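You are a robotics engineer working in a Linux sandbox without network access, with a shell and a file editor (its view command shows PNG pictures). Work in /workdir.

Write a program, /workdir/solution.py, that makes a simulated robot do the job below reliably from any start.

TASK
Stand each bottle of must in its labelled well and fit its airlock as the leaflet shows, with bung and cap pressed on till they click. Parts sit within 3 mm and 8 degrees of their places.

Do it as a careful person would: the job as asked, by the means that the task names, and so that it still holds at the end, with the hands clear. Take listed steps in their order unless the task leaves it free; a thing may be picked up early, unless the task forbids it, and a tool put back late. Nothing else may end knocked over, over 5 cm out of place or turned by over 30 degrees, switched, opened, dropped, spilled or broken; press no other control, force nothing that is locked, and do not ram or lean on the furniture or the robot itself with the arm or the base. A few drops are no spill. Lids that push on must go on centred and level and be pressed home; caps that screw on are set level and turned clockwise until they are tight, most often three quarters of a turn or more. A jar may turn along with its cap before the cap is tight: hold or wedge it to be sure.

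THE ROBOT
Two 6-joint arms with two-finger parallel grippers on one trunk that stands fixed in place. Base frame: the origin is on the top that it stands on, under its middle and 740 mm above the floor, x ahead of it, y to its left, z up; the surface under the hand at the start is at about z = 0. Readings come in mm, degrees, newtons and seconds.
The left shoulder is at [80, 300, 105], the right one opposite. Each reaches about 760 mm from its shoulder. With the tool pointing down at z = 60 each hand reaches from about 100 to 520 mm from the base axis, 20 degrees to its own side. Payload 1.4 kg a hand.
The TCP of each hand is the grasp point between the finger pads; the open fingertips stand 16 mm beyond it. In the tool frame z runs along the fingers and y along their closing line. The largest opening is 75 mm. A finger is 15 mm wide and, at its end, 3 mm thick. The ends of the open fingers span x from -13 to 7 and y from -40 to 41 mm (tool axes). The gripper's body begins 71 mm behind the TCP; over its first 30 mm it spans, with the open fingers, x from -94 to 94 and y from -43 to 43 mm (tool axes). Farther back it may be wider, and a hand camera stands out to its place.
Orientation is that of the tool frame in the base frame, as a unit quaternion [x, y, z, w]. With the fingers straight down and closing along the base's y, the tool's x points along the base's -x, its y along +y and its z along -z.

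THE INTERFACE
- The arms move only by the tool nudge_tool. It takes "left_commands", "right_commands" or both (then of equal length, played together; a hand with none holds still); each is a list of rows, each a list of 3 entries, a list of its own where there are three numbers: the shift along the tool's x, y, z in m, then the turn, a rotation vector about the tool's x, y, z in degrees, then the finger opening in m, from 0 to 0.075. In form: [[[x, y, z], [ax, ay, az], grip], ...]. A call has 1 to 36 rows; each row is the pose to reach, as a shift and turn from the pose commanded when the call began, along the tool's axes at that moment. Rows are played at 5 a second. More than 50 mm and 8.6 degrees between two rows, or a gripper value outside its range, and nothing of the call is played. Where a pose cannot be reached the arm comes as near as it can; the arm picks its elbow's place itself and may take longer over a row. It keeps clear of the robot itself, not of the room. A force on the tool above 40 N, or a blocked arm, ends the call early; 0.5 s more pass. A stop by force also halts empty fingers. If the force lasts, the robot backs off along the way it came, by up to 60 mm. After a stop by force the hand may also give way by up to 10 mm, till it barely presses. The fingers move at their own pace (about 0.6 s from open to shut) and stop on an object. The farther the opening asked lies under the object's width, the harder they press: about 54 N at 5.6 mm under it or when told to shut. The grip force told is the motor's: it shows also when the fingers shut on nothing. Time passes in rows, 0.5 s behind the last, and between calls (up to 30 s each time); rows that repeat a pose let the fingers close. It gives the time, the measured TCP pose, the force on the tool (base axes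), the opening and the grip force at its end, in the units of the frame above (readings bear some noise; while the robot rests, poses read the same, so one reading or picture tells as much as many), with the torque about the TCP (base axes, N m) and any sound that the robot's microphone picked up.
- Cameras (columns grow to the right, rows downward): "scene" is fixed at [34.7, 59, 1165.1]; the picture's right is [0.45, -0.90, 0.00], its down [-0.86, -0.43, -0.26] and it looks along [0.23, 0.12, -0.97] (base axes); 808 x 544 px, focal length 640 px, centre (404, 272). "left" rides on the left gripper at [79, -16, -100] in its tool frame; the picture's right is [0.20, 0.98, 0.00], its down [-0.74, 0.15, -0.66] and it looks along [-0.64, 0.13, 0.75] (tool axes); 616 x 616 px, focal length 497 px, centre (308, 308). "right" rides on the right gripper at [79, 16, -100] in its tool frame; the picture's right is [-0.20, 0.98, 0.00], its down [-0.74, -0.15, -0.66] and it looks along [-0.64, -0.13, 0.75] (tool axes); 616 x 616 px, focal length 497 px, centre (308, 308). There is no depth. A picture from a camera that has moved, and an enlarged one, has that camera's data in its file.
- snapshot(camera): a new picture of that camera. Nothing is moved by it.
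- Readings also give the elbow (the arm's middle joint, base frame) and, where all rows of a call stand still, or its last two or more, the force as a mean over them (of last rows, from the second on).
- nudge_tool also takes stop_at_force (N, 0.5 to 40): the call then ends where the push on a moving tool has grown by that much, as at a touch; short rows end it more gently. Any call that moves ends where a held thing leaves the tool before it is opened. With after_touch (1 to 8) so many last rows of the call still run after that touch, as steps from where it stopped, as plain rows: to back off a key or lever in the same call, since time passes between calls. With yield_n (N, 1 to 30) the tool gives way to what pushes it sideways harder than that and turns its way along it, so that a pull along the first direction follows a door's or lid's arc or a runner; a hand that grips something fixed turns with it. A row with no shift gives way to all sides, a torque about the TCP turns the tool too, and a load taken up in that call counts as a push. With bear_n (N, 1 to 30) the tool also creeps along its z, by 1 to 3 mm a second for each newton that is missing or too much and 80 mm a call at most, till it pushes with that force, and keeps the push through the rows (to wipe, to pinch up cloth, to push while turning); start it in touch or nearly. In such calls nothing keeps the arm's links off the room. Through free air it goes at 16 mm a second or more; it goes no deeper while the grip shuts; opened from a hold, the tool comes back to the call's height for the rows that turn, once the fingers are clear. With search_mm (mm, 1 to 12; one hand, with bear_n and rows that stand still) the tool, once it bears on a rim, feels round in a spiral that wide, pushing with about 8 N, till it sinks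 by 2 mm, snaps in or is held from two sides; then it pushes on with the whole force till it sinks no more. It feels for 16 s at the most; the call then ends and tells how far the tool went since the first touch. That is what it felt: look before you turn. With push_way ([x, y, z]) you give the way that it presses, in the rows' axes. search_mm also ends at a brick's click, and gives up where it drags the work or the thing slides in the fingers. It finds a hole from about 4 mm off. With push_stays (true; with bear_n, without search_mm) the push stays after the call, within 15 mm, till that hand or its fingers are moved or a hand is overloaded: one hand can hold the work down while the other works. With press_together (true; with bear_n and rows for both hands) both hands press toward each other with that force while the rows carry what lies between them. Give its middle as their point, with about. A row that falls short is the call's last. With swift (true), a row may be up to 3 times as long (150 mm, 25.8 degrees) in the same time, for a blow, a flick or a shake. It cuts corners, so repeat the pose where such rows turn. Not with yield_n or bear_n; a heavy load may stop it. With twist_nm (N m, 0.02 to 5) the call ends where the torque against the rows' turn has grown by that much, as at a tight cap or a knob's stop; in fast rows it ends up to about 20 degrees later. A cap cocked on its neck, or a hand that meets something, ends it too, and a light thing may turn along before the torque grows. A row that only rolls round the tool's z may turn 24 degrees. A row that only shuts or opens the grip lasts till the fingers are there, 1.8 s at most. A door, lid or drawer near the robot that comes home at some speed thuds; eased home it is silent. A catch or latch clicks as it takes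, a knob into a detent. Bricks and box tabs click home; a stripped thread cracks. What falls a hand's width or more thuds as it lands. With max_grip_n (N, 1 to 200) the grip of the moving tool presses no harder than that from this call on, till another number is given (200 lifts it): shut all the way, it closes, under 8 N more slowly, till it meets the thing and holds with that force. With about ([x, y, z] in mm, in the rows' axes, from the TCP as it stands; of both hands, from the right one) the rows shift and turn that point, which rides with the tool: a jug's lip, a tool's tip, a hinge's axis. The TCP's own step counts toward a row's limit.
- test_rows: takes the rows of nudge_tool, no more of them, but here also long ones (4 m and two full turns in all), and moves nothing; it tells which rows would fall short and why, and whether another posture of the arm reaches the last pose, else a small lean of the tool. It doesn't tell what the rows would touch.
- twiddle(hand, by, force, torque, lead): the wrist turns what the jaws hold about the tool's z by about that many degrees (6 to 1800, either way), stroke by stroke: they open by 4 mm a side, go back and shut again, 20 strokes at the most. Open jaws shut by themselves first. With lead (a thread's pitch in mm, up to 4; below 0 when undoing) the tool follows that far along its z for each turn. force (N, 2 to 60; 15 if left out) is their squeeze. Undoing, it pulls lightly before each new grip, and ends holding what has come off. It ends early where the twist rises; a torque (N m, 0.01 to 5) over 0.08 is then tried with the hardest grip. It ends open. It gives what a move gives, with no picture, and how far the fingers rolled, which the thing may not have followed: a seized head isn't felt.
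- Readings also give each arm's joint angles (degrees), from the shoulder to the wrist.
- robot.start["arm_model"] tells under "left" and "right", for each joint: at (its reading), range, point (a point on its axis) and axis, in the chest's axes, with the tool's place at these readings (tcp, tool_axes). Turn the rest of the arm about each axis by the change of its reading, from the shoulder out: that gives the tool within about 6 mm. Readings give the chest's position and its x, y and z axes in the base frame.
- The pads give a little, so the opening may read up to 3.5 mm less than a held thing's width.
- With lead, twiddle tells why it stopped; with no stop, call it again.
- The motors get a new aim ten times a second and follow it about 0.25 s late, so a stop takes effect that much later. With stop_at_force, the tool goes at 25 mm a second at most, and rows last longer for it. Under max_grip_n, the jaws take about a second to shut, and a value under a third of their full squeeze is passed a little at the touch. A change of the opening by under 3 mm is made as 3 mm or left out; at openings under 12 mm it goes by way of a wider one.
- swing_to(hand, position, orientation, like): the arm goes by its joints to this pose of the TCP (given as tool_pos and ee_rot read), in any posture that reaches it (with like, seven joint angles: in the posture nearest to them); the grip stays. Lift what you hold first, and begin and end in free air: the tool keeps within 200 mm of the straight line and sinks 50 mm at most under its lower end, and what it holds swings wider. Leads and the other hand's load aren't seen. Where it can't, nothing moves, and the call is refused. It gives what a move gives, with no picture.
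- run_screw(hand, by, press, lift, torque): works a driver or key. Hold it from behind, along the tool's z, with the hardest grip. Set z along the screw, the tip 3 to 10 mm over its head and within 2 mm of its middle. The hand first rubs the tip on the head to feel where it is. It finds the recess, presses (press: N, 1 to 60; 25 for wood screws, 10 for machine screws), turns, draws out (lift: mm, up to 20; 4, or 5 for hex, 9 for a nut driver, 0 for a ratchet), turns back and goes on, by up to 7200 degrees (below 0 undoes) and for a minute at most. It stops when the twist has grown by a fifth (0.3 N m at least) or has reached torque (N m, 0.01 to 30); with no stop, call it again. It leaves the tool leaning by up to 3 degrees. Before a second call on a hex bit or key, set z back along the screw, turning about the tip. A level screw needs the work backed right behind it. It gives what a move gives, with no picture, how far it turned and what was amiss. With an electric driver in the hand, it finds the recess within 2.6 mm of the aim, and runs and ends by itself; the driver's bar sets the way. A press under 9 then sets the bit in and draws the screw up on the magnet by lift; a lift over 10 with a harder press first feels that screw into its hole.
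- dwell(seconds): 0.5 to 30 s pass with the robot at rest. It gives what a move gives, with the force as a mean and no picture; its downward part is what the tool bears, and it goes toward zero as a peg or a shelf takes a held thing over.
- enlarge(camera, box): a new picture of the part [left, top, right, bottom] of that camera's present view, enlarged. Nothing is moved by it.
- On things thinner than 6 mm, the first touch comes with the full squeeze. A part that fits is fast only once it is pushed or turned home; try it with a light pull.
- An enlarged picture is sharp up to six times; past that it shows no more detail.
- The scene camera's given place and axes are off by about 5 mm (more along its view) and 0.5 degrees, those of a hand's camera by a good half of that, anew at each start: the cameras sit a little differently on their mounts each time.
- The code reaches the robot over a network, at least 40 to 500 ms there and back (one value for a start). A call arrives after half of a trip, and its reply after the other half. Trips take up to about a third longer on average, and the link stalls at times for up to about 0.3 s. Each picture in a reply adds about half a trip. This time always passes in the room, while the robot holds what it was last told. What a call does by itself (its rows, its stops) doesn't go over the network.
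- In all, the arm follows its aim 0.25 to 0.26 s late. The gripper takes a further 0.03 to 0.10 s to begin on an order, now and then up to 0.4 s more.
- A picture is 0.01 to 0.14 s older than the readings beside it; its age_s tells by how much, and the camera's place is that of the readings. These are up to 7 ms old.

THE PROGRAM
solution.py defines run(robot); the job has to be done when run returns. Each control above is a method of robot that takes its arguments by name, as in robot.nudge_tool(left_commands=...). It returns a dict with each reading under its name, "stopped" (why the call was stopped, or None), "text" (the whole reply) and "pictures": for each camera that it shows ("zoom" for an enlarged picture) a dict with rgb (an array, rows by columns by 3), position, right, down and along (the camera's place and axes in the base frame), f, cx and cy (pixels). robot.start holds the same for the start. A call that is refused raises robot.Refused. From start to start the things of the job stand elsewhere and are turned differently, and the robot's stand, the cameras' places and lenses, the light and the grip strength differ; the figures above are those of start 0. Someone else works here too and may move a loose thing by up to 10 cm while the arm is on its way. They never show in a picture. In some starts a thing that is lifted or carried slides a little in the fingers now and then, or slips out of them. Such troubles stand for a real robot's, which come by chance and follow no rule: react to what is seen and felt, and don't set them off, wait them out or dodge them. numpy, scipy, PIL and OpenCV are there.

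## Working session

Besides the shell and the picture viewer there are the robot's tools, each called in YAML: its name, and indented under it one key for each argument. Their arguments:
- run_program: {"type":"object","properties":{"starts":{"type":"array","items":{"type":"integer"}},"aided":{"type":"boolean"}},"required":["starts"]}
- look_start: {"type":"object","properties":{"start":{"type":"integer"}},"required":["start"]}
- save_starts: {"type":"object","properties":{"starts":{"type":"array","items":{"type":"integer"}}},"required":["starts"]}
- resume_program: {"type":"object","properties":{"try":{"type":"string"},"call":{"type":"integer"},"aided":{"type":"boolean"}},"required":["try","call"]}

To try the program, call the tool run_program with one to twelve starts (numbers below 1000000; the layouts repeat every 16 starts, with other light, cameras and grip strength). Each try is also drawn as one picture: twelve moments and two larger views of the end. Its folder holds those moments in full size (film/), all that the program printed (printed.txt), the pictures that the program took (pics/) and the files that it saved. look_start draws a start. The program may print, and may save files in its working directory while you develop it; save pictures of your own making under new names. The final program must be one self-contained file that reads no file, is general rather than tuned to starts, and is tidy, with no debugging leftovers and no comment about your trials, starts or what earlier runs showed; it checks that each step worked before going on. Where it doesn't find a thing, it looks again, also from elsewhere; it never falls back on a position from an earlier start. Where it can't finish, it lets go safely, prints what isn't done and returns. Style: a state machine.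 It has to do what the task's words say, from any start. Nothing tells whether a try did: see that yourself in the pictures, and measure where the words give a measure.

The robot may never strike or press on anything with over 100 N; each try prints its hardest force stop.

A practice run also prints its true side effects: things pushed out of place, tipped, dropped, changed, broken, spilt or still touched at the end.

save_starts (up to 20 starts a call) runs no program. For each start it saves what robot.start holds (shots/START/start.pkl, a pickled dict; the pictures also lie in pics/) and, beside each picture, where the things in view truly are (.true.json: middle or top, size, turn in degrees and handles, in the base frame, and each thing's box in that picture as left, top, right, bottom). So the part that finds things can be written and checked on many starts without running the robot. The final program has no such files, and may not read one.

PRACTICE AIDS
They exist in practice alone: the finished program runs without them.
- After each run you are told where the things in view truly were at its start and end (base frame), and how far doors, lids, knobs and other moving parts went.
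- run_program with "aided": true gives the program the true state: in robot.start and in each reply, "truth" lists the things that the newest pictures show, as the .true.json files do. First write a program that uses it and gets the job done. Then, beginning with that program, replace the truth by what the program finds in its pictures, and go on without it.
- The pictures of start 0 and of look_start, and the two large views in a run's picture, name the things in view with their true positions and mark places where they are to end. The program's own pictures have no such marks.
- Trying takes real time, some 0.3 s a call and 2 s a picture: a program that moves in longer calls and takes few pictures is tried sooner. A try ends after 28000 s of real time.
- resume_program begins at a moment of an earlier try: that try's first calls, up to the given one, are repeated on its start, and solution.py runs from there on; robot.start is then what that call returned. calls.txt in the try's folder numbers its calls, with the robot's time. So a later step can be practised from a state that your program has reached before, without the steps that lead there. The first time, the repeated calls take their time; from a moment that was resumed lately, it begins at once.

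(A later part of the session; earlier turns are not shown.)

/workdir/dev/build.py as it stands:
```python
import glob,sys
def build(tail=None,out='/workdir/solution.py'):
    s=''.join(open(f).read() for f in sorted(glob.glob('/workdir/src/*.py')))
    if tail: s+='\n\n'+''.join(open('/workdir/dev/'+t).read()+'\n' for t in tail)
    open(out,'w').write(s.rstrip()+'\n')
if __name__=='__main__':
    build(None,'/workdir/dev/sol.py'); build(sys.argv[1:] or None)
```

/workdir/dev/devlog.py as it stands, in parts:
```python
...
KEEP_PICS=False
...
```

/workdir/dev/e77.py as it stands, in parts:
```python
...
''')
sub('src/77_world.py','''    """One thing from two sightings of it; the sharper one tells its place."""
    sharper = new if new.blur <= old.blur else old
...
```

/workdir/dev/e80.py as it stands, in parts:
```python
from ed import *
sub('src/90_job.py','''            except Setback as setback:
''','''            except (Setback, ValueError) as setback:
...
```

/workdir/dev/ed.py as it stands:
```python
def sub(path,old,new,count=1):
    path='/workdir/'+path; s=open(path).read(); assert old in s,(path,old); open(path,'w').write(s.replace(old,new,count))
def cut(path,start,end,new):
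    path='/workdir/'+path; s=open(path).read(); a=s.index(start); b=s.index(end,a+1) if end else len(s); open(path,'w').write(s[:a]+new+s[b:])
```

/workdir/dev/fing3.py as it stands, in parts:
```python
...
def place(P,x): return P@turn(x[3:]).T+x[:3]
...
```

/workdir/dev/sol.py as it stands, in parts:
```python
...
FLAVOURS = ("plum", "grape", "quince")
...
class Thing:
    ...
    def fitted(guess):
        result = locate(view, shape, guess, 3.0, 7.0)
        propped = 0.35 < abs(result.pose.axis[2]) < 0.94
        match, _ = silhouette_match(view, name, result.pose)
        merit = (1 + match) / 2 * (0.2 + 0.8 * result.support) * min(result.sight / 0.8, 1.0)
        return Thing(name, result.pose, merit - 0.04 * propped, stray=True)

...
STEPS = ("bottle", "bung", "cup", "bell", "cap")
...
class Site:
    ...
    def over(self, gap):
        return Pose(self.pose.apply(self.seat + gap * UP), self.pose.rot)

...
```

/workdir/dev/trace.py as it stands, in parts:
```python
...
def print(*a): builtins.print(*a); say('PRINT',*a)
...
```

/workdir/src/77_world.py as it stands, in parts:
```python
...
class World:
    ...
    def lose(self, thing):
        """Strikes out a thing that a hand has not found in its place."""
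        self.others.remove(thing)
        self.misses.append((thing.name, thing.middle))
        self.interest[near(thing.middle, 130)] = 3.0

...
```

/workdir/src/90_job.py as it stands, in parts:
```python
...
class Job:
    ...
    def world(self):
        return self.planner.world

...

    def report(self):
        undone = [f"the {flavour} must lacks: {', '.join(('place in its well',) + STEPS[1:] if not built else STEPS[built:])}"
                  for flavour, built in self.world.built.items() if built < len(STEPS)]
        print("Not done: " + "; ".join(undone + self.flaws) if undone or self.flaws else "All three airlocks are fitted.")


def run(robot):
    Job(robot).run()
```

```bash
cd /workdir && cat src/10_base.py src/20_kin.py src/30_arm.py
```

```text
"""Stand three bottles of must in their labelled wells and fit their airlocks.

The scene camera gives a rough map of the table. Every grasp and every fit is then steered by the
hand's own camera, which finds the outlines of the known parts. Lengths are in mm; angles are in
degrees unless a helper says otherwise.
"""
import itertools
from contextlib import contextmanager, suppress
from dataclasses import dataclass, field, replace

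import cv2
import numpy as np
from scipy.ndimage import grey_dilation
from scipy.optimize import least_squares
from scipy.sparse.csgraph import dijkstra
from scipy.spatial.transform import Rotation

UP = np.array([0.0, 0.0, 1.0])


# ---------------------------------------------------------------------------------------------
# Geometry
# ---------------------------------------------------------------------------------------------

def norm(v):
    return np.linalg.norm(v, axis=-1)


def unit(v):
    v = np.asarray(v, float)
    return v / np.maximum(norm(v), 1e-12)[..., None]


def wrap(angle):
    return (angle + 180.0) % 360.0 - 180.0


def heading(v):
    return np.degrees(np.arctan2(v[1], v[0]))


def level(azimuth):
    """The horizontal unit vector with this heading."""
    return np.array([np.cos(np.radians(azimuth)), np.sin(np.radians(azimuth)), 0.0 * azimuth])


def angle_between(a, b):
    return np.degrees(np.arccos(np.clip(unit(a) @ unit(b), -1.0, 1.0)))


def about(axis, angle):
    """Rotation matrices about the coordinate axis 0, 1 or 2, for one angle or an array of them."""
    c, s = np.cos(np.radians(angle)), np.sin(np.radians(angle))
    i, j = (axis + 1) % 3, (axis + 2) % 3
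    rot = np.zeros(np.shape(angle) + (3, 3))
    rot[..., axis, axis] = 1.0
    rot[..., i, i], rot[..., i, j], rot[..., j, i], rot[..., j, j] = c, -s, s, c
    return rot


def turn(vector):
    return Rotation.from_rotvec(vector, degrees=True).as_matrix()


def turn_vector(rot):
    return Rotation.from_matrix(rot).as_rotvec(degrees=True)


def aligning(a, b):
    """The least rotation that takes the direction a to b."""
    axis = np.cross(unit(a), unit(b))
    if norm(axis) < 1e-9:
        axis = np.cross(a, [0.6, 0.8, 0.0])
    return turn(unit(axis) * angle_between(a, b))


@dataclass
class Pose:
    pos: np.ndarray
    rot: np.ndarray = field(default_factory=lambda: np.eye(3))

    @property
    def axis(self):
        return self.rot[:, 2]

    def apply(self, points):
        return np.asarray(points, float) @ self.rot.T + self.pos

    def local(self, points):
        return (np.asarray(points, float) - self.pos) @ self.rot

    def along(self, distance):
        return self.pos + distance * self.axis

    def inverse(self):
        return Pose(-self.pos @ self.rot, self.rot.T)

    def __matmul__(self, other):
        return Pose(self.apply(other.pos), self.rot @ other.rot)

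    def shifted(self, shift):
        return Pose(self.pos + shift, self.rot)

    def turned(self, rot, centre):
        return Pose(centre + rot @ (self.pos - centre), rot @ self.rot)

    def towards(self, other, share):
        return Pose(self.pos + share * (other.pos - self.pos),
                    turn(share * turn_vector(other.rot @ self.rot.T)) @ self.rot)

    def apart(self, other):
        """Distance and angle to another pose."""
        return norm(other.pos - self.pos), norm(turn_vector(other.rot @ self.rot.T))


def tool_rot(azimuth, tilt):
    """Fingers leaning by tilt from straight down towards azimuth, their closing line level."""
    return about(2, azimuth) @ about(1, 180.0 - np.asarray(tilt, float))


# ---------------------------------------------------------------------------------------------
# The robot's kinematics and shape
# ---------------------------------------------------------------------------------------------

SIDE = {"left": 1.0, "right": -1.0}
OTHER = {"left": "right", "right": "left"}
LIMITS = np.array([[-148, 173], [-88, 118], [2, 175], [-88, 88], [2, 178], [-118, 118]], float)
SHOULDER_OUT, UPPER_ARM, WRIST = 20.0, 264.0, 74.1
FOREARM = np.array([-60.0, 0.0, 245.0])
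HAND = np.array([44.0, 0.0, 166.2])
FINGERTIP = np.array([7.0, 0.0, 16.0])
WIDE_OPEN = 75.0
TAUGHT = np.array([0.0, 25.0, 75.0, 80.0, 90.0, 0.0])


def arm_root(hand):
    return np.array([60.0, 300.0 * SIDE[hand], 105.0])


def links(hand, q):
    """Origins and axes of upper arm, forearm, wrist and tool, for joint angles of shape (..., 6)."""
    q, side = np.asarray(q, float), SIDE[hand]
    trunk = about(2, -side * q[..., 0])
    upper = trunk @ about(1, q[..., 1])
    fore = upper @ about(1, q[..., 2])
    wrist = fore @ about(1, q[..., 3])
    tool = wrist @ about(0, -side * (q[..., 4] - 90.0)) @ about(2, -side * q[..., 5])
    shoulder = arm_root(hand) + SHOULDER_OUT * trunk[..., 0]
    elbow = shoulder + UPPER_ARM * upper[..., 2]
    pivot = elbow + fore @ FOREARM
    tcp = pivot + WRIST * wrist[..., 2] + tool @ HAND
    return (shoulder, upper), (elbow, fore), (pivot, wrist), (tcp, tool)


def forward(hand, q):
    return Pose(*links(hand, q)[3])


def drift(hand, zero):
    """How far joints that lie zero beyond their readings would put the tool off in the posture in which
    its place was taught. The readings make up for this much."""
    return forward(hand, TAUGHT + zero).pos - forward(hand, TAUGHT).pos


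def correction(hand, q, zero, bend=0.0):
    """What takes the tool from where it is read to where it is, at the readings q."""
    return forward(hand, q + zero + bend).shifted(-drift(hand, zero)) @ forward(hand, q).inverse()


def inverse(hand, pos, rot):
    """Joint angles for tool poses of any leading shape; NaN where the arm is too short."""
    side = SIDE[hand]
    reach = pos - rot @ HAND - arm_root(hand)
    yaw = np.degrees(np.arctan2(reach[..., 1], reach[..., 0]))
    flat = about(2, -yaw) @ rot
    pitch = np.degrees(np.arctan2(flat[..., 0, 2], flat[..., 2, 2])) % 360.0
    rest = about(1, -pitch) @ flat
    out = norm(reach[..., :2]) - SHOULDER_OUT - WRIST * np.sin(np.radians(pitch))
    high = reach[..., 2] - WRIST * np.cos(np.radians(pitch))
    fore = norm(FOREARM)
    cosine = (out ** 2 + high ** 2 - UPPER_ARM ** 2 - fore ** 2) / (2 * UPPER_ARM * fore)
    bend = np.arccos(np.where(abs(cosine) <= 1, cosine, np.nan))
    shoulder = np.degrees(np.arctan2(out, high)
                          - np.arctan2(fore * np.sin(bend), UPPER_ARM + fore * np.cos(bend)))
    elbow = np.degrees(bend + np.arctan2(-FOREARM[0], FOREARM[2]))
    return np.stack([-side * yaw, shoulder, elbow, pitch - shoulder - elbow,
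                     90.0 - side * np.degrees(np.arctan2(-rest[..., 1, 2], rest[..., 2, 2])),
                     -side * np.degrees(np.arctan2(-rest[..., 0, 1], rest[..., 0, 0]))], -1)


def joint_room(q):
    """Degrees left to the nearest joint limit; a nearly straight elbow counts as a limit."""
    room = np.minimum(q - LIMITS[:, 0], LIMITS[:, 1] - q).min(-1)
    return np.nan_to_num(np.minimum(room, (q[..., 2] - 26.0) / 2), nan=-99.0)


def wrist_offset(hand, q):
    """How far ahead of the arm's first axis its wrist lies; the arm is hard to steer near zero."""
    pivot, wrist = links(hand, q)[2]
    ahead = about(2, -SIDE[hand] * q[..., 0])[..., 0]
    return ((pivot + WRIST * wrist[..., 2] - arm_root(hand)) * ahead).sum(-1)


def jacobian(hand, q):
    """Shift (mm) and turn (degrees) of the tool for one degree of each joint."""
    here = forward(hand, q)
    pos, rot = links(hand, q + 0.01 * np.eye(6))[3]
    return np.hstack([pos - here.pos, turn_vector(rot @ here.rot.T)]).T / 0.01


def beads(start, end, count):
    """A row of balls (x, y, z, radius) from one ball to another."""
    return np.linspace(np.array(start, float), np.array(end, float), count)


def hand_balls(hand, opening):
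    """Balls that cover gripper and camera, in tool axes; the fingers' come first."""
    balls = []
    for sign in (1, -1):
        y = opening / 2
        finger = np.vstack([beads([-1, y + 1.5, 11, 5], [-1, y + 4, -8, 8], 4),
                            beads([-6, y + 8, -20, 11], [-10, y + 22, -54, 19], 3),
                            beads([-17, y + 4, -6, 7], [-48, y + 13, -38, 14], 4),
                            beads([-42, y + 24, -60, 19], [-84, y + 22, -63, 20], 2)])
        balls.append(finger * [1, sign, 1, 1])
    balls += [beads([x, -36, -80, 20], [x, 36, -80, 20], 4) for x in (-10, -44, -78)]
    side = -16 * SIDE[hand]
    balls += [beads([-44, 0, -110, 33], [-44, 0, -166, 35], 3), [[-80, 0, -102, 22]],
              beads([5, side / 4, -112, 9], [58, side, -108, 9], 4), [[83, side, -105, 20]]]
    return np.vstack(balls)


FINGER_BALLS = 26
ARM_BALLS = (beads([0, 0, 60, 40], [0, 0, 264, 48], 6),
             np.vstack([[[-35, 0, 15, 50], [-72, -26, 0, 36], [-72, 26, 0, 36]],
                        beads([-60, 0, 55, 40], [-60, 0, 245, 42], 6)]),
             np.array([[-38, 0, 74, 38], [-78, 0, 74, 38], [0, 0, 35, 40]], float))


def body_balls(hand, q, tool_balls):
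    """Centres (..., n, 3) and radii (n) of the balls of a hand, followed by those of its arm."""
    frames = links(hand, q)
    groups = list(zip((frames[3],) + frames[:3], (tool_balls,) + ARM_BALLS))
    centres = [origin[..., None, :] + balls[:, :3] @ np.swapaxes(axes, -1, -2)
               for (origin, axes), balls in groups]
    return np.concatenate(centres, -2), np.concatenate([balls[:, 3] for _, balls in groups])


# ---------------------------------------------------------------------------------------------
# Moving the arms
# ---------------------------------------------------------------------------------------------

class Setback(Exception):
    """A step did not work out; the job looks again and takes it up anew."""


class NoWay(Setback):
    """No route was found; nothing has moved."""


class Link:
    """The robot's controls, with the latest readings kept."""

    def __init__(self, robot):
        self.robot = robot
        self.readings = robot.start
        self.clicks = 0

    def call(self, control, **arguments):
        try:
            reply = getattr(self.robot, control)(**arguments)
        except self.robot.Refused as refusal:
            raise Setback(f"{control} was refused: {refusal}") from refusal
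        if "left_tool_pos" in reply:
            self.readings = reply
        self.clicks += any(sound in str(reply.get("heard")) for sound in ("snap", "click"))
        return reply

    def picture(self, camera, box=None):
        if box is None:
            return self.call("snapshot", camera=camera)["pictures"][camera]
        return self.call("enlarge", camera=camera, box=[int(b) for b in box])["pictures"]["zoom"]


class Arm:
    """One arm. Its joints lie a constant angle (zero) off their readings. They also stop short of their
    aim by friction and hang off it under load; both are learnt from the readings and added to the commands."""

    FRICTION = np.array([0.4, 0.8, 0.65, 0.9, 0.55, 0.7])
    SCATTER = np.array([0.1, 0.2, 0.28, 0.15, 0.1, 0.1])
    MOST_SAG = np.array([0.5, 1.0, 1.0, 1.0, 0.5, 0.5])
    STIFFNESS = np.array([80.0, 80.0, 80.0, 10.0, 10.0, 10.0]) * 1000 * np.radians(1) ** 2
    ROWS = 36

    def __init__(self, link, hand):
        self.link, self.hand = link, hand
        self.aim = self.read_pose
        self.grip = WIDE_OPEN
        self.zero, self.sag = np.zeros(6), np.zeros(6)
        self.weight, self.lever = 0.0, np.zeros(3)
        self.friction = self.FRICTION.copy()
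        self.doubt = np.tile(np.diag([0.5, 0.04]), (6, 1, 1))

    def reading(self, name):
        return self.link.readings[f"{self.hand}_{name}"]

    @property
    def read_pose(self):
        return Pose(np.array(self.reading("tool_pos")), Rotation.from_quat(self.reading("ee_rot")).as_matrix())

    @property
    def read_joints(self):
        coarse = np.delete(self.reading("joint angles"), 2)
        fine = self.solve(self.read_pose)
        return fine if np.all(abs(fine - coarse) < 0.4) else coarse

    @property
    def pose(self):
        return correction(self.hand, self.read_joints, self.zero) @ self.read_pose

    @property
    def joints(self):
        q = self.solve(self.pose)
        return q if np.isfinite(q).all() else self.read_joints + self.zero

    @property
    def opening(self):
        return self.reading("opening")

    def solve(self, pose):
        return inverse(self.hand, pose.pos, pose.rot)

    def as_read(self, q):
        """The readings that go with true joint angles."""
        return self.solve(forward(self.hand, q).shifted(drift(self.hand, self.zero))) - self.zero

    def slack(self, q):
        return np.minimum(joint_room(q), joint_room(self.as_read(q)))

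    def wrist_room(self, q):
        return np.nan_to_num(np.minimum(wrist_offset(self.hand, q), wrist_offset(self.hand, self.as_read(q))))

    def usable(self, q, slack=3.0):
        return (self.slack(q) > slack) & (self.wrist_room(q) > 48)

    def rows(self, start, poses):
        steps = [start.inverse() @ pose for pose in poses]
        return {f"{self.hand}_commands":
                [[(step.pos / 1000).tolist(), turn_vector(step.rot).tolist(), self.grip / 1000] for step in steps]}

    def play(self, poses, **options):
        """Commands the poses in turn; raises if the arm is stopped short of the last."""
        path, last = [], self.aim
        for pose in poses:
            distance, angle = last.apart(pose)
            count = int(max(distance / 45, angle / 8)) + 1
            path += [last.towards(pose, (k + 1) / count) for k in range(count)]
            last = pose
        for first in range(0, len(path), self.ROWS):
            chunk = path[first:first + self.ROWS]
            reply = self.link.call("nudge_tool", **self.rows(self.aim, chunk), **options)
            self.aim = chunk[-1]
            if reply["stopped"] or "out of reach" in reply["text"]:
                self.rest()
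                if "blocked" not in str(reply["stopped"]) or self.aim.apart(path[-1])[0] > 20:
                    raise Setback(f"the {self.hand} arm was stopped: {reply['stopped'] or 'out of reach'}")
                return

    def rest(self):
        """Commands the arm to stay where it is. Rows count from the commanded pose, which only a swing tells for sure."""
        self.aim = self.command(self.joints)
        with suppress(Setback):
            self.link.call("swing_to", hand=self.hand, position=self.aim.pos.tolist(), like=self.reading("joint angles"),
                           orientation=Rotation.from_matrix(self.aim.rot).as_quat().tolist())

    def hold(self, rows=3, **options):
        self.play([self.aim] * rows, **options)

    def set_grip(self, opening, **options):
        self.grip = float(np.clip(opening, 0.0, WIDE_OPEN))
        self.hold(2, **options)

    def carry(self, weight):
        """Bears this weight (N) from the next command on."""
        self.doubt[1:4, 0, 0] += 0.2 * abs(weight - self.weight)
        self.sag *= abs(weight - self.weight) < 1.0
        self.weight = weight

    def give(self, q, force):
        """How far the joints yield to a force on the thing in the hand."""
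        slopes = jacobian(self.hand, q)
        moment = np.cross(forward(self.hand, q).rot @ self.lever, force)
        return (force @ slopes[:3] + moment @ np.radians(slopes[3:])) / self.STIFFNESS

    def lag(self, q, weight):
        """How far the tool at q lies from its command under a weight; at about 60 mm the robot takes it for blocked."""
        return forward(self.hand, self.as_read(q) + self.give(q, weight * UP)).apart(forward(self.hand, q))[0]

    def command(self, q, resistance=0.0):
        """The pose to ask for so that the joints rest at q while the thing in the hand meets a resistance (N)."""
        aim = self.as_read(q) - self.sag - self.give(q, resistance - self.weight * UP)
        if np.isnan(aim).any():
            raise Setback(f"the {self.hand} arm cannot reach there")
        return forward(self.hand, np.clip(aim, *LIMITS.T))

    def follow(self, path, free=True):
        """Takes the joints through the rows of path, each pushed past its friction.
        free: nothing is touched on the way, so that the miss at its end may be learnt from."""
        path = np.asarray(path)
        start = self.joints
        steps = np.diff(np.vstack([start, path]), axis=0)
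        ways = np.zeros_like(steps)
        for k, step in enumerate(steps):
            ways[k] = np.where(abs(step) > 0.02, np.sign(step), ways[k - 1] if k else 0.0)
        ways *= abs(path - start).max(0) > 0.06
        aims = list(path + ways * self.friction)
        aims += [aims[-1]] * 3 + [path[-1]]
        self.play([self.command(q) for q in aims])
        if free:
            self.learn(ways[-1], self.joints - path[-1], abs(steps).sum(0).max())

    def learn(self, ways, miss, travel):
        """A Kalman step on each moved joint's sag and friction. A wide miss has some other cause."""
        most = self.MOST_SAG + 0.3 * abs(self.give(self.joints, self.weight * UP))
        self.doubt += np.diag([0.002 + min(0.02 * travel, 0.5) ** 2, 0.001])
        for j in np.flatnonzero(ways) if np.all(abs(miss) < most + 1.5) else ():
            sense = np.array([1.0, -ways[j]])
            gain = self.doubt[j] @ sense / (sense @ self.doubt[j] @ sense + self.SCATTER[j] ** 2)
            change = gain * np.clip(miss[j], -most[j], most[j])
            self.sag[j] += change[0]
            self.friction[j] = np.clip(self.friction[j] + change[1], 0.1, 2.5)
            self.doubt[j] -= np.outer(gain, sense @ self.doubt[j])
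        self.sag = np.clip(self.sag, -most, most)

    def line(self, goal, step=12.0):
        """Joint rows for a straight move of the tool that eases in and out."""
        here = self.pose
        distance, angle = here.apart(goal)
        count = int(1.3 * max(distance / step, 4 * angle / step)) + 1
        shares = 0.5 - 0.5 * np.cos(np.pi * np.arange(1, count + 1) / count)
        return np.array([self.solve(here.towards(goal, share)) for share in shares])

    def can_glide(self, goal):
        return self.slack(self.line(goal)).min() >= min(self.slack(self.joints), 0.0) - 3.0

    def glide(self, goal, step=12.0, free=True):
        if not self.can_glide(goal):
            raise Setback(f"the {self.hand} arm cannot reach along that line")
        self.follow(self.line(goal, step), free)

    def trim(self, point, goal, free=True):
        """Brings a point of the tool closer to goal. Each joint that moves adds its own scatter, so as
        few of them move as will do."""
        weights = np.array([1.0, 1.0, 0.35, 0.4, 0.4, 0.2])
        for _ in range(3):
            q, tool = self.joints, self.pose
            slopes = jacobian(self.hand, q)
            slopes[:3] += np.cross(np.radians(slopes[3:]).T, tool.rot @ point).T
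            slopes, miss = weights[:, None] * slopes, weights * np.append(goal - tool.apply(point), np.zeros(3))
            best, change = miss @ miss - 0.15, None
            for size in (1, 2, 3):
                for moved in map(list, itertools.combinations(range(5), size)):
                    step = np.zeros(6)
                    step[moved] = np.linalg.lstsq(slopes[:, moved], miss, rcond=None)[0]
                    left = np.square(slopes @ step - miss).sum() + np.square(slopes[:, moved] * self.SCATTER[moved]).sum() / 2
                    if left < best and self.slack(q + step) > -0.5:
                        best, change = left, step
            if change is None:
                return
            self.follow([q + change], free)

    def bear(self, q, resistance=0.0):
        self.play([self.command(q, resistance)] * 4)

    def stroke(self, q, way, force):
        """One push with this force (N) against a resistance from way, which builds up and eases off again."""
        ramp = list(np.linspace(8.0, force, int((force - 8) / 3.2) + 2))
        self.play([self.command(q, share * way) for share in ramp + [force] * 4 + ramp[::-1] + ramp[:1]])
```

```bash
cd /workdir/dev && cat > e81.py <<'EOF'
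from ed import *
sub('src/77_world.py','''        """Strikes out a thing that a hand has not found in its place."""
        self.others.remove(thing)
''','''        """Strikes out a thing that a hand has not found in its place; a falling bottle may have knocked it over."""
        self.others.remove(thing)
        if self.fallen & set(FLAVOURS):
            self.fallen.add(thing.name)
''')
cut('src/90_job.py','''    def report(self):''','''

def run(robot)''','''    def report(self):
        undone = [f"the {STEPS[step]} of the {flavour} must is not in its place"
                  for flavour, built in self.world.built.items() for step in range(built, len(STEPS))] + self.flaws
        print("Not done: " + "; ".join(undone) if undone else "All three airlocks are fitted.")
''')
EOF
python3 e81.py; cd ..; tail -15 src/90_job.py; grep -n "^STEPS" src/*.py; ls runs/053_start197/state | tr '\n' ' '; cat dev/trace.py | sed -n 1,200p | grep -n -i "resume" | head
```

```text
        return self.finish

    def finish(self):
        for hand in (self.hand, self.hands[OTHER[self.hand.side]]):
            self.park(hand)
        return self.report

    def report(self):
        undone = [f"the {STEPS[step]} of the {flavour} must is not in its place"
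                  for flavour, built in self.world.built.items() for step in range(built, len(STEPS))] + self.flaws
        print("Not done: " + "; ".join(undone) if undone else "All three airlocks are fitted.")


def run(robot):
    Job(robot).run()
src/75_grasp.py:32:STEPS = ("bottle", "bung", "cup", "bell", "cap")
0082.pkl 0099.pkl 0121.pkl 0181.pkl 0210.pkl 0225.pkl 0262.pkl 0330.pkl 0393.pkl 0443.pkl 0461.pkl 0479.pkl 0497.pkl 0517.pkl 0535.pkl 0608.pkl 0661.pkl 0698.pkl 0745.pkl 0785.pkl 0829.pkl 0879.pkl 0921.pkl 0958.pkl 1010.pkl 1058.pkl 1104.pkl 1153.pkl 1198.pkl 100:RESUME=None; DUMP=False; STOP_AT=(None,None)
107:        if RESUME:
108:            restore(job,'/workdir/runs/'+RESUME+'.pkl'); job.prepare=job.choose
```

```bash
cd /workdir && cat src/40_shapes.py src/50_vision.py | head -c 29000
```

```text
# ---------------------------------------------------------------------------------------------
# What the things look like
# ---------------------------------------------------------------------------------------------

# A colour is a list of boxes in (lightness, redness, yellowness): logarithms of ratios to the
# colour of the table, which cancels the light and the camera's cast.
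COLOURS = {
    "red": [((-1.6, 1.0), (0.28, 2.0), (-0.35, 0.45))],
    "scarlet": [((-0.3, 1.0), (0.25, 2.0), (-0.35, -0.01))],
    "orange": [((-0.4, 1.0), (0.28, 0.85), (0.01, 0.35))],
    "blue": [((-1.2, 1.0), (-1.2, -0.38), (-0.9, -0.32))],
    "white": [((0.08, 1.5), (-0.32, -0.075), (-0.3, -0.04))],
    "grey": [((-0.8, 1.5), (-0.32, -0.075), (-0.3, -0.04))],
    "wood": [((0.15, 0.95), (-0.07, 0.08), (0.085, 0.26)), ((0.42, 0.95), (-0.14, 0.0), (0.06, 0.26))],
    "plum": [((-1.5, -0.4), (0.08, 0.6), (-0.5, -0.02))],
    "grape": [((-1.3, 0.1), (-0.5, -0.09), (0.15, 1.3))],
    "quince": [((-1.2, 0.1), (-0.03, 0.22), (0.28, 1.6))],
    "lit plum": [((-1.5, 0.1), (0.08, 0.9), (-0.7, -0.02))],
    "lit grape": [((-1.3, 0.9), (-0.7, -0.09), (0.15, 1.8))],
    "lit quince": [((-1.2, 1.0), (-0.07, 0.25), (0.3, 1.8))],
    "plum foam": [((-0.45, 0.8), (-0.2, -0.05), (-0.13, 0.035))],
    "grape foam": [((-0.5, 0.9), (-0.4, -0.15), (-0.01, 0.4))],
    "quince foam": [((-0.4, 0.9), (-0.16, -0.03), (0.04, 0.4))],
    "table": [((-0.5, 0.35), (-0.06, 0.06), (-0.07, 0.075))],
}
DOTS = {"plum": ((0.15, 2.0), (-2.0, 0.08)), "grape": ((-2.0, -0.07), (0.2, 3.0)), "quince": ((0.07, 0.7), (0.35, 3.0))}
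SOFTNESS = np.array([0.2, 0.04, 0.04])


def arc(radius, z, first=-165, last=165, count=12):
    """Points on a level circle; the angle 0 lies along x."""
    angles = np.radians(np.linspace(first, last, count))
    return np.stack([radius * np.cos(angles), radius * np.sin(angles), np.full(count, float(z))], -1)


def rim(radius, low, high, margin):
    """Points just outside (or inside) the silhouette of an upright cylinder that is seen from -x."""
    r = radius + margin
    return np.vstack([arc(r, high + margin / 2, -90, 90, 9), arc(r, low - margin / 2, 90, 270, 9),
                      arc(r, (low + high) / 2, -90, 90, 2)])


def lattice(xs, ys, zs):
    return np.array(list(itertools.product(xs, ys, zs)), float)


class Lathe:
    """A turned solid about z. Its profile (radius, z) runs from the axis at the foot to that at the top."""

    def __init__(self, profile):
        self.profile = np.array(profile, float)
        steps = np.diff(self.profile, axis=0)
        self.lengths = norm(steps)
        self.facing = unit(np.stack([steps[:, 1], -steps[:, 0]], -1))
        self.radius, self.top = self.profile.max(0)
        self.pivot = self.top / 2
        section = np.zeros((int(self.top * 10) + 5, int(self.radius * 10) + 5), np.uint8)
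        cv2.fillPoly(section, [np.round(self.profile * 10 + [0, 2]).astype(np.int32)], 1)
        self.section = cv2.erode(section, np.ones((3, 3), np.uint8)) > 0

    def blocks(self, points, ways):
        """Whether the rays from these points run into the solid."""
        reach = np.arange(0.5, max(2.6 * self.radius, 40.0), max(0.5, self.radius / 30))
        spots = points[:, None] + ways[:, None] * reach[:, None]
        rows = np.clip(np.round(spots[..., 2] * 10 + 2).astype(int), 0, self.section.shape[0] - 1)
        columns = np.minimum(np.round(norm(spots[..., :2]) * 10).astype(int), self.section.shape[1] - 1)
        return self.section[rows, columns].any(1)

    def outline(self, eye, step):
        """Points and tangents of the edges that show from eye: limbs, rims and creases."""
        off, side = max(norm(eye[:2]), 1e-6), heading(eye)
        parts = []
        for k, ((r, z), (out, up)) in enumerate(zip(self.profile, self.facing)):
            if k and r > 0.5:
                angles = np.linspace(-180, 180, max(8, int(6.3 * r / step)), endpoint=False)
                both = self.facing[k - 1:k + 1]
                seen = both[:, :1] * (off * np.cos(np.radians(angles)) - r) + both[:, 1:] * (eye[2] - z) > 0
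                bend = np.linalg.det(both)
                shown = ((seen[0] ^ seen[1]) & (bend > 0)) | (seen.all(0) & (abs(bend) > 0.45))
                normal = unit(both.sum(0))
                local = np.array([[r, 0, z], [0, 1, 0], [normal[0], 0, normal[1]]])
                parts.append(local @ about(2, angles[shown] + side).swapaxes(1, 2))
            if out > 0.05 and self.lengths[k] > 1.5 and abs(r - up * (eye[2] - z) / out) < off:
                angle = np.degrees(np.arccos((r - up * (eye[2] - z) / out) / off))
                count = max(1, int(self.lengths[k] / step))
                local = np.tile([[r, 0, z], [-up, 0, out], [out, 0, up]], (count, 1, 1))
                local[:, 0] += local[:, 1] * self.lengths[k] * (np.arange(count)[:, None] + 0.5) / count
                parts += [local @ about(2, side + sign * angle).T for sign in (1, -1)]
        points, tangents, normals = np.concatenate(parts).swapaxes(0, 1)
        free = ~self.blocks(points + 0.1 * normals, unit(eye - points))
        return points[free], tangents[free]

    def hulls(self):
        """Convex clouds of points that together make up the silhouette."""
        return [np.vstack([arc(r0, z0, count=16), arc(r1, z1, count=16)])
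                for (r0, z0), (r1, z1) in zip(self.profile, self.profile[1:]) if z1 > z0]


class Clear:
    """Turned solids that show through one another."""

    def __init__(self, *solids):
        self.solids = solids
        self.profile, self.radius, self.top = solids[0].profile, solids[0].radius, solids[0].top
        self.pivot = 0.75 * self.top
        self.hulls = solids[0].hulls

    def outline(self, eye, step):
        return [np.vstack(part) for part in zip(*(solid.outline(eye, step) for solid in self.solids))]


class Squeezed:
    """A turned solid that is pressed to a share of its width along y."""

    def __init__(self, solid, share):
        self.solid, self.scale = solid, np.array([1.0, share, 1.0])
        self.radius, self.top, self.pivot = solid.radius, solid.top, solid.pivot

    def outline(self, eye, step):
        return [part * self.scale for part in self.solid.outline(eye / self.scale, step)]

    def hulls(self):
        return [cloud * self.scale for cloud in self.solid.hulls()]


class Portion:
    """The edges of a turned solid that lie above a height and outside a radius."""

    def __init__(self, solid, above=0.0, outside=0.0):
        self.solid, self.above, self.outside = solid, above, outside
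        self.radius, self.top, self.pivot = solid.radius, solid.top, (above + solid.top) / 2
        self.hulls = solid.hulls

    def outline(self, eye, step):
        points, tangents = self.solid.outline(eye, step)
        kept = (points[:, 2] >= self.above) & (norm(points[:, :2]) >= self.outside)
        return points[kept], tangents[kept]


class Block:
    """A box on the table, long along x, with round wells in its top."""

    def __init__(self, size, wells=(), well_radius=0.0):
        self.size, self.wells, self.well_radius = np.array(size, float), wells, well_radius
        self.radius, self.top = norm(self.size[:2]) / 2, self.size[2]
        self.pivot = self.top

    def outline(self, eye, step):
        half, middle = self.size / 2, self.top / 2 * UP
        points, tangents = [], []
        for along, first, second in np.eye(3)[[[0, 1, 2], [1, 2, 0], [2, 0, 1]]]:
            for a, b in itertools.product((first, -first), (second, -second)):
                centre = middle + (a + b) * half
                if max(a @ (eye - centre), b @ (eye - centre)) > 0 and (a + b)[2] >= 0:
                    spread = np.arange(step - along @ half, along @ half, 2 * step)
                    points.append(centre + spread[:, None] * along)
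                    tangents.append(np.tile(along, (len(spread), 1)))
        for x in self.wells:
            circle = arc(1.0, 0.0, -177, 177, int(6.3 * self.well_radius / step))
            points.append(circle * self.well_radius + [x, 0, self.top])
            tangents.append(np.cross(UP, circle))
        return np.vstack(points), np.vstack(tangents)

    def hulls(self):
        x, y = self.size[:2] / 2
        return [lattice((-x, x), (-y, y), (0, self.top))]


BUNG = Lathe([(0, 8), (5, 8), (5, 0), (10.6, 0), (13.05, 16), (16.1, 16), (16.1, 27), (15.1, 28), (6.5, 28), (5, 26.5),
              (5, 9), (0, 9)])
CUP = Lathe([(0, 0), (4.6, 0), (4.6, 20.5), (17.1, 20.5), (17.1, 54.9), (16.1, 55.9), (14, 55.9), (14, 24),
             (4.6, 24), (4.6, 62.8), (3.4, 64), (0, 64)])
BELL = Lathe([(0, 30), (6, 30), (6, 1.6), (7.6, 0), (9.5, 0), (9.5, 31.6), (8, 33.1), (0, 33.1)])
CAP = Lathe([(0, 22), (14, 22), (14, 8), (17.6, 8), (17.6, 1.2), (18.8, 0), (20.65, 0),
             (20.65, 22.5), (19.15, 24), (0, 24)])
BOTTLE = Clear(Lathe([(0, 0), (28, 0), (30, 3), (30, 86), (28.4, 95), (23.4, 103), (18.4, 113), (15.5, 121),
                      (15.5, 133.5), (16.55, 133.5), (16.55, 142), (13.3, 142), (13.3, 100), (0, 100)]),
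               Lathe([(0, 4), (27.4, 4), (27.4, 88.3), (25.55, 92.3), (25.35, 92.3), (24.35, 97.5), (0, 97.5)]))
WELLS, WELL_FLOOR = (-96.0, 0.0, 96.0), 10.0
HOLDER = Block((288, 96, 38), WELLS, 32.5)
RACK = Block((202, 52, 8))
EASEL = Block((420, 193, 265))
FLAVOURS = ("plum", "grape", "quince")


def leaning(azimuth, lean):
    return about(2, azimuth) @ about(1, lean) @ UP


def resting(shape, axis, settling=20.0):
    """A turned solid with this axis on the table, its middle over the origin. By up to settling it drops square."""
    lean = angle_between(axis, UP)
    lean = next((square for square in (0, 90, 180) if abs(lean - square) < settling), lean)
    rot = about(2, heading(axis)) @ about(1, lean)
    lowest = (shape.profile @ rot[2, ::2]).min()
    return Pose(-shape.top / 2 * rot[:, 2] * [1, 1, 0] - lowest * UP, rot)


def easel_face(across, up):
    """Points on the leaflet, which leans back; up runs from 0 at its foot to 1 at its top."""
    return np.array([[x, -96.5 + 150 * u, 265 * u] for x in across for u in up])


def label(well, side):
    """Points on the dot and on the paper of a well's label, if it is on the holder's side y = side * 48."""
    dot = lattice(28.5 + np.array([-3, 0, 3]), [48], (15.5, 18.5, 21.5))
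    return [points * [side, side, 1] + [well, 0, 0] for points in (dot, lattice(range(-34, 20, 6), [48], (8.5, 28.5)))]


def bottle_probes(flavour):
    return [(arc(18, 96.5, -110, 110, 10), f"{flavour} foam", 0.5),
            (np.vstack([arc(25, z, 115, 245, 5) for z in (12, 24, 72, 84)]), flavour, 0.5),
            (rim(30, 0, 90, 5), f"{flavour} foam", -0.5), (rim(30, 0, 90, 5), flavour, -0.5)]


@dataclass(frozen=True, eq=False)
class Kind:
    """Probes are (points, colour, weight). Those of a round thing are given as seen from -x."""
    name: str
    shape: object
    count: int
    probes: list
    yaws: tuple = ()
    rest: Pose = field(default_factory=lambda: Pose(np.zeros(3)))


KINDS = {kind.name: kind for kind in [
    Kind("leaflet", EASEL, 1,
         [(easel_face(range(-195, 196, 39), (0.04, 0.25, 0.5, 0.75, 0.96)), "white", 1.0),
          (np.vstack([easel_face(range(-195, 196, 26), (-0.05, 1.05)),
                      easel_face((-224, 224), np.linspace(0, 1, 10))]), "white", -1.0)]),
    Kind("holder", HOLDER, 1,
         [(np.vstack([lattice(range(-135, 136, 30), (-41, 41), [38]), lattice((-137, -48, 48, 137), (-20, 0, 20), [38])]),
           "wood", 1.0),
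          (np.vstack([lattice(range(-135, 136, 30), (-56, 56), [38]), lattice((-152, 152), range(-40, 41, 20), [38])]),
           "wood", -1.0)], tuple(range(0, 180, 4))),
    Kind("rack", RACK, 1,
         [(lattice(range(-95, 96, 19), (-19, 19), [8]), "wood", 1.0),
          (np.vstack([lattice(range(-95, 96, 19), (-35, 35), [8]), lattice((-110, 110), range(-20, 21, 10), [8])]),
           "wood", -1.0)], tuple(range(0, 180, 6))),
    *[Kind(flavour, BOTTLE, 1, bottle_probes(flavour)) for flavour in FLAVOURS],
    Kind("bung", BUNG, 3, [(arc(11, 28), "orange", 0.6), (rim(16, 16, 28, -3), "red", 0.4),
                           (rim(16, 6, 28, 3), "red", -1.0)]),
    Kind("cup", CUP, 3, [(arc(15.4, 55.9, count=16), "white", 0.6), (rim(17.2, 20.5, 55.9, -3), "grey", 0.4),
                         (arc(10, 55.9), "white", -0.3), (rim(17.2, 20.5, 55.9, 3.5), "grey", -1.0)]),
    Kind("bell", BELL, 3, [(rim(9.5, 0, 33, -3), "blue", 1.0), (rim(9.5, 0, 33, 3), "blue", -1.0)]),
    Kind("cap", CAP, 3, [(np.vstack([arc(6, 24, count=4), arc(15, 24)]), "scarlet", 0.6),
                         (rim(20.6, 0, 24, -3), "red", 0.4), (rim(20.6, 0, 24, 3), "red", -1.0)]),
]}
LYING = {kind.name: kind for kind in [
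    Kind("cup", CUP, 3,
         [(lattice((-7, 0, 7, 14, 20), (-8, 0, 8), [28]), "white", 0.75),
          (lattice((-29, -25, -21), [0], [17.2]), "grey", 0.25),
          (np.vstack([lattice((-7, 6, 19), (-24, 24), [17.2]), lattice((-28, 36), (-12, 12), [17.2]),
                      lattice([41], [0], [17.2])]), "grey", -1.6)],
         tuple(range(0, 360, 10)), resting(CUP, level(0.0))),
    *[Kind(flavour, BOTTLE, 1,
           [(lattice(range(-58, 15, 12), (-17, 0, 17), [30]), f"lit {flavour}", 1.3),
            (np.vstack([lattice(range(-58, 15, 18), (-42, 42), [30]), lattice((-88, 46), (-17, 0, 17), [30])]),
             f"lit {flavour}", -1.3)],
           tuple(range(0, 180, 8)), resting(BOTTLE, level(0.0))) for flavour in FLAVOURS],
]}
BODY_COLOURS = {"bung": "red", "cup": "grey", "bell": "blue", "cap": "red"}
TUMBLES = [UP, -UP] + [leaning(yaw, lean) for lean in (50, 90, 130) for yaw in range(0, 360, 20)]
PART_KINDS = [KINDS[name] for name in ("bung", "cup", "bell", "cap")] + [LYING["cup"]]


# ---------------------------------------------------------------------------------------------
# Finding things in pictures
# ---------------------------------------------------------------------------------------------

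UPRIGHT = np.cos(np.radians(20))


def camera_pose(picture):
    u, _, vt = np.linalg.svd(np.array([picture["right"], picture["down"], picture["along"]], float).T)
    return Pose(np.array(picture["position"], float), u @ vt)


def optics(picture):
    """Focal length, centre and size."""
    return picture["f"], (picture["cx"] - 0.5, picture["cy"] - 0.5), picture["rgb"].shape[1::-1]


def tone(rgb, reference):
    """Lightness, redness and yellowness against a reference colour."""
    logs = np.log((rgb + 10) / (reference + 10)).astype(np.float32)
    return logs @ np.array([[1 / 3, 1, 0], [1 / 3, -1, 1], [1 / 3, 0, -1]], np.float32)


class Lens:
    """A pinhole camera: its pose, focal length, centre and picture size."""

    def __init__(self, eye, focal, centre, size):
        self.eye, self.focal, self.centre, self.size = eye, focal, np.array(centre), np.array(size)

    def project(self, points):
        local = self.eye.local(points)
        return self.centre + self.focal * local[..., :2] / np.maximum(local[..., 2:], 1e-3)

    def scale(self, point):
        """Pixels for each mm at a point."""
        return self.focal / max(self.eye.local(point)[2], 1.0)

    def ground(self, pixel, height):
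        """The point at this height that shows at a pixel."""
        ray = self.eye.rot @ np.append((pixel - self.centre) / self.focal, 1.0)
        return self.eye.pos + ray * (height - self.eye.pos[2]) / min(ray[2], -1e-3)

    def inside(self, pixels, margin=2):
        return ((pixels >= margin) & (pixels <= self.size - 1 - margin)).all(-1)


class View(Lens):
    """A picture, with a mask of the parts of it that are hidden by something in front.
    doubt: how far (mm, degrees) a thing may lie from the place on the table at which it shows."""

    def __init__(self, picture, camera=None, told=None, joints=None):
        """told: the camera's pose as the readings have it; joints: the readings of the arm that carries it."""
        self.camera, self.told, self.joints = camera, told or camera_pose(picture), joints
        super().__init__(camera.corrected(self, camera.error) if camera else self.told, *optics(picture))
        self.rgb = cv2.GaussianBlur(picture["rgb"].astype(np.float32), (0, 0), 0.8)
        self.hidden = np.zeros(self.rgb.shape[:2], np.uint8)
        self.close = joints is not None
        self.doubt = np.array([10, 10, 8, 3, 3, 8] if self.close else [8, 8, 0.5, 0.3, 0.3, 8])
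        self.maps, self.found = {}, []

    @contextmanager
    def masking(self):
        """What is hidden within this block shows again after it."""
        hidden = self.hidden.copy()
        try:
            yield
        finally:
            self.hidden = hidden

    def covers(self, points):
        """Which of the points are in the picture, and near enough to tell small things apart."""
        return self.inside(self.project(points)) & (norm(points - self.eye.pos) < (640 if self.close else np.inf))

    def blur(self, point):
        """How well (mm) this view tells where on the table a thing at this point stands."""
        ray = self.eye.pos - point
        return norm([2.5, 2.0 / self.scale(point), 0.02 * norm(ray) * self.close]) / max(unit(ray)[2], 0.2)

    def lookup(self, image, pixels):
        spots = np.clip(pixels + 0.5, 0, self.size - 1).astype(int)
        return image[spots[..., 1], spots[..., 0]]

    def shows(self, pixels):
        return self.inside(pixels) & (self.lookup(self.hidden, pixels) == 0)

    def hide(self, hulls, margin=1.0):
        """Masks the convex hulls of these clouds of points, widened by margin (mm)."""
        for cloud in hulls:
            cloud = cloud[self.eye.local(cloud)[:, 2] > 15]
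            if len(cloud) > 2:
                hull = cv2.convexHull(np.clip(self.project(cloud), -9999, 9999).round().astype(np.int32))
                cv2.fillConvexPoly(self.hidden, hull, 1)
                width = int(2 * margin * self.scale(cloud.mean(0)))
                cv2.polylines(self.hidden, [hull], True, 1, min(max(width, 1), 200))

    def hide_balls(self, balls, margin):
        for ball in balls:
            if self.eye.local(ball[:3])[2] > 60:
                cv2.circle(self.hidden, self.project(ball[:3]).astype(int).tolist(),
                           int(1.1 * (ball[3] + margin) * self.scale(ball[:3])), 1, -1)

    def table_colour(self):
        for side in (400, 700):
            pixels = self.project(lattice(range(100, 560, 10), range(-side, side + 1, 10), [0]))
            pixels = pixels[self.shows(pixels)]
            if len(pixels) > 150:
                return np.median(self.lookup(self.rgb, pixels), 0)
        return np.median(self.rgb.reshape(-1, 3), 0)

    def likeness(self, colour):
        """How well each pixel matches a colour, from 0 to 1."""
        if not self.maps:
            self.maps["tone"] = cv2.split(tone(self.rgb, self.table_colour()))
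        if colour not in self.maps:
            depths = [np.min([np.minimum(channel - low, high - channel) / np.float32(soft)
                              for channel, (low, high), soft in zip(self.maps["tone"], box, SOFTNESS)], 0)
                      for box in COLOURS[colour]]
            self.maps[colour] = np.clip(np.max(depths, 0) + 0.5, 0, 1)
        return self.maps[colour]

    def ridges(self, pixels, normals, reach):
        """The contrast of the edges met from -reach to reach pixels along each normal, and where they lie."""
        steps = np.arange(-reach - 2.0, reach + 3.0)
        sideways = normals[:, ::-1] * [-1, 1]
        profile = 0.0
        for side in (-1.5, 1.5, 0.0):
            spots = ((pixels + side * sideways)[:, None] + normals[:, None] * steps[:, None]).astype(np.float32)
            profile = profile + cv2.remap(self.rgb, spots, None, cv2.INTER_LINEAR, borderMode=cv2.BORDER_REPLICATE) / 3
        slope = norm(profile[:, 2:] - profile[:, :-2]) / 2
        before, here, after = slope[:, :-2], slope[:, 1:-1], slope[:, 2:]
        contrast = here / (profile[:, 2:-2].mean(2) + 40) * ((here >= before) & (here > after))
        bend = np.minimum(before - 2 * here + after, -1e-6)
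        return contrast * self.shows(spots[:, 2:-2]), steps[2:-2] + np.clip(0.5 * (before - after) / bend, -0.5, 0.5)

    def edges(self, pixels, normals, reach):
        """Offset along each normal to the best edge within about reach pixels, and its contrast."""
        contrast, offsets = self.ridges(pixels, normals, int(reach) + 2)
        best = (np.sqrt(np.minimum(contrast, 0.2)) * np.exp(-0.5 * (offsets / reach) ** 2)).argmax(1)
        return offsets[np.arange(len(best)), best], contrast[np.arange(len(best)), best]


def rating(view, probes, origins, yaws, whole=True):
    """How well the colours fit a thing at each of these places; whole marks it down as far as it is out of sight."""
    if len(origins) * len(probes[0][0]) > 100000:
        parts = zip(np.array_split(origins, 8), np.array_split(yaws, 8))
        return np.concatenate([rating(view, probes, *part, whole) for part in parts])
    turns = about(2, yaws).swapaxes(1, 2)
    score, sight = 0.0, 1.0
    for points, colour, weight in probes:
        pixels = view.project(origins[:, None] + points @ turns)
        shown = view.shows(pixels)
        total = (view.lookup(view.likeness(colour), pixels) * shown).sum(1)
        score = score + weight * (total + (0.0 if weight > 0 else 0.5)) / (shown.sum(1) + 0.5)
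        if weight > 0 and whole:
            sight = np.minimum(sight, shown.mean(1))
    return score * np.clip(2.5 * sight - 0.8, 0, 1)


def spaced(points, step):
    return points[(np.round(points[:, :2]) % step == 0).all(1)]


def scan(view, kind, origins, least=0.3, most=6):
    """The best places among origins for a thing of this kind, as (score, pose)."""
    points, colour, _ = kind.probes[0]
    if kind.yaws:
        origins = spaced(origins, 6)
        middle = view.project(origins + points.mean(0)[2] * UP)
        width = int(0.4 * kind.shape.radius * view.scale(origins.mean(0))) + 1 if len(origins) else 1
        nearby = cv2.blur(view.likeness(colour) * (view.hidden == 0), (width, width))
        origins = origins[view.inside(middle) & (view.lookup(nearby, middle) > 0.15)]
        origins, yaws = np.repeat(origins, len(kind.yaws), 0), np.tile(kind.yaws, len(origins))
    else:
        yaws = heading((origins - view.eye.pos).T)
    for count in (3, 9):
        kept = rating(view, [(points[::max(1, len(points) // count)], colour, 1.0)], origins, yaws, False) > 0.25
        origins, yaws = origins[kept], yaws[kept]
    score = rating(view, kind.probes, origins, yaws)
    found = []
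    while len(found) < most and len(score) and score.max() > least:
        best = score.argmax()
        found.append((score[best], Pose(origins[best], about(2, yaws[best]))))
        score[norm(origins - origins[best]) < 1.6 * kind.shape.radius] = 0.0
    return found


@dataclass
class Fit:
    """A fitted pose; support is the share of its outline in sight that lies on edges."""
    pose: Pose
    support: float
    sight: float


def support(result):
    return result.support


def traced(view, shape, pose, step):
    """The outline of a shape in a view: its points, their pixels and the normals in the picture."""
    points, tangents = shape.outline(pose.local(view.eye.pos), step)
    pixels = view.project(pose.apply(points))
    along = unit(view.project(pose.apply(points + 0.1 * tangents)) - pixels)
    return pose.apply(points), pixels, along[:, ::-1] * [1, -1]


class Trace:
    """The part of a shape's outline that is in sight, and how it moves across its normals (pixels)
    for each mm and degree that the shape moves."""

    def __init__(self, view, shape, pose, spacing):
        self.pose, self.centre = pose, pose.along(shape.pivot)
        self.scale = view.scale(self.centre)
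        points, pixels, normals = traced(view, shape, pose, max(spacing / self.scale, shape.radius / 25))
        shown = view.shows(pixels)
        self.sight, self.count = shown.sum() / max(len(shown), 1), shown.sum()
        points, self.pixels, self.normals = points[shown], pixels[shown], normals[shown]
        outward = ((self.pixels - view.centre) * self.normals).sum(1, keepdims=True)
        pull = np.hstack([view.focal * self.normals, -outward]) / view.eye.local(points)[:, 2:] @ view.eye.rot.T
        self.slopes = np.hstack([pull, np.radians(np.cross(points - self.centre, pull))])

    def since(self, start):
        return np.concatenate([self.centre - (start @ self.pose.inverse()).apply(self.centre),
                               turn_vector(self.pose.rot @ start.rot.T)])

    def moved(self, change):
        return self.pose.turned(turn(change[3:]), self.centre).shifted(change[:3])


def fit(view, shape, pose, doubt, reaches=(3.0, 2.0, 1.2, 0.8, 0.5, 0.4), prior=None):
    """Pulls a shape's outline onto the edges. doubt: how far it may lie (mm, degrees) from prior."""
    prior, stiffness = prior or pose, np.diag(1 / np.square(doubt))
    for reach in reaches:
        trace = Trace(view, shape, pose, 2.5)
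        if trace.count < 12:
            return Fit(pose, 0.0, trace.sight)
        width = max(reach * trace.scale, 2.0)
        offsets, contrast = view.edges(trace.pixels, trace.normals, width)
        change, noise, slopes = np.zeros(6), width / 4, trace.slopes
        for _ in range(5):
            miss = offsets - slopes @ change
            weights = np.clip(contrast / 0.03, 0, 1) ** 2 / (1 + (miss / noise) ** 2) / (3 * noise) ** 2
            change = np.linalg.solve(slopes.T * weights @ slopes + stiffness,
                                     slopes.T @ (weights * offsets) - stiffness @ trace.since(prior))
        pose = trace.moved(change)
    met = abs(offsets - slopes @ change) < max(1.0, 0.2 * trace.scale)
    return Fit(pose, np.mean(met & (contrast > 0.015)), trace.sight)


def anneal(view, shape, pose, doubt):
    """The pose within doubt whose outline meets most edges, found by a cooling swarm of guesses."""
    trace = Trace(view, shape, pose, 6.0)
    if trace.count < 12:
        return pose
    random = np.random.default_rng(0)
    doubt, slopes = np.array(doubt, np.float32), trace.slopes.astype(np.float32)
    scatter = np.sqrt(np.square(slopes * doubt).sum(1).mean())
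    reach = int(min(3 * scatter + 3, 120))
    contrast, _ = view.ridges(trace.pixels, trace.normals, reach)
    strength = np.clip((contrast - 0.008) / 0.04, 0, 1).astype(np.float32) ** 0.7
    rows = np.arange(trace.count) * strength.shape[1] + reach
    swarm = random.standard_normal((4000, 6), np.float32) * doubt
    for blur in np.geomspace(max(scatter / 4, 1.5), max(0.15 * trace.scale, 0.8), 6):
        near = np.arange(-int(2.5 * blur), int(2.5 * blur) + 1)
        soft = np.exp(grey_dilation(np.log(strength + 1e-4), structure=-0.5 * (near[None] / blur) ** 2))
        score = soft.ravel()[rows + np.clip(np.rint(swarm @ slopes.T), -reach, reach).astype(int)].mean(1)
        score -= 0.006 * np.square(swarm / doubt).sum(1)
        elite = swarm[np.argsort(-score)[:60]]
        spread = np.linalg.cholesky(np.linalg.inv(slopes.T @ slopes / trace.count * 8 / blur ** 2 + np.diag(4 / doubt ** 2)))
        swarm = np.vstack([elite, np.repeat(elite, 20, 0) + random.standard_normal((1200, 6)) @ spread.T]).astype(np.float32)
    return trace.moved(elite[0].astype(float))


@dataclass(eq=False)
class Thing:
    """blur: how well (mm) its place is known; overhead: whether the scene camera has made it out;
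    stray: whether it may have fallen, so that it could be in any pose."""
    name: str
    pose: Pose
    quality: float = 1.0
    blur: float = 0.0
    overhead: bool = False
    stray: bool = False

    @property
    def shape(self):
        return KINDS[self.name].shape

    @property
    def middle(self):
        return self.pose.along(self.shape.top / 2)

    @property
    def lying(self):
        return self.pose.axis[2] < UPRIGHT

    @property
    def upside_down(self):
        return self.pose.axis[2] < -0.5

    def hulls(self):
        return [self.pose.apply(cloud) for cloud in self.shape.hulls()]


def quality(thing):
    return thing.quality


def reversed_ends(shape, pose):
    """The pose in which a piece's body lies as it does now, but the other way round."""
    return pose @ Pose({CUP: 76.4, BOTTLE: 96.0}.get(shape, shape.top) * UP, about(0, 180.0))


def look_alikes(shape, pose):
    """The pose of a thing and, if it is lying, that with its ends exchanged."""
    return [pose] if pose.axis[2] > UPRIGHT else [pose, reversed_ends(shape, pose)]


def either_way(view, shape, pose, spread, lean):
    """Locates a thing that may lie the other way round. A bottle's ends are told apart by its neck."""
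    def merit(result):
        neck = fit(view, Portion(shape, 100), result.pose, np.full(6, 0.1), [0.5]).support if shape is BOTTLE else 0.0
        return result.support + neck

    return max((locate(view, shape, guess, spread, lean) for guess in look_a
```

```bash
cd /workdir && cat > dev/x12.py <<'EOF'
DUMP=False; KEEP_PICS=True
RESUME='053_start197/state/0443'
STOP_AT=('choose',lambda j: j.step>1)
EOF
sed -n 95,130p dev/trace.py; python3 dev/build.py devlog.py trace.py x12.py; sed -n 440,446p runs/053_start197/calls.txt | cut -c1-150
```

```text
World.spot=_spot
_fo=could_hold
def could_hold(view,pose,fl):
    yaw=np.array([heading(pose.pos-view.eye.pos)]); foot=pose.along(90)-90*UP
    say('  flavour',fl,[[round(float(rating(view,KINDS[f].probes[k:k+1],foot[None],yaw,False)[0]),2) for f in FLAVOURS] for k in (1,0)]); return _fo(view,pose,fl)
RESUME=None; DUMP=False; STOP_AT=(None,None)
def new_job(robot):
    if 'scene' not in robot.start.get('pictures',{}): robot.start.setdefault('pictures',{})['scene']=robot.snapshot(camera='scene')['pictures']['scene']
    return Job(robot)
def run(robot):
    job=new_job(robot)
    try:
        if RESUME:
            restore(job,'/workdir/runs/'+RESUME+'.pkl'); job.prepare=job.choose
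        job.run()
    except Exception:
        import traceback; say(traceback.format_exc()); raise
    finally: save_log(robot)
440 815.6 s nudge_tool
441 816.6 s nudge_tool
442 819.0 s nudge_tool
443 819.1 s enlarge
444 820.6 s snapshot
445 820.8 s enlarge
446 821.1 s enlarge
```

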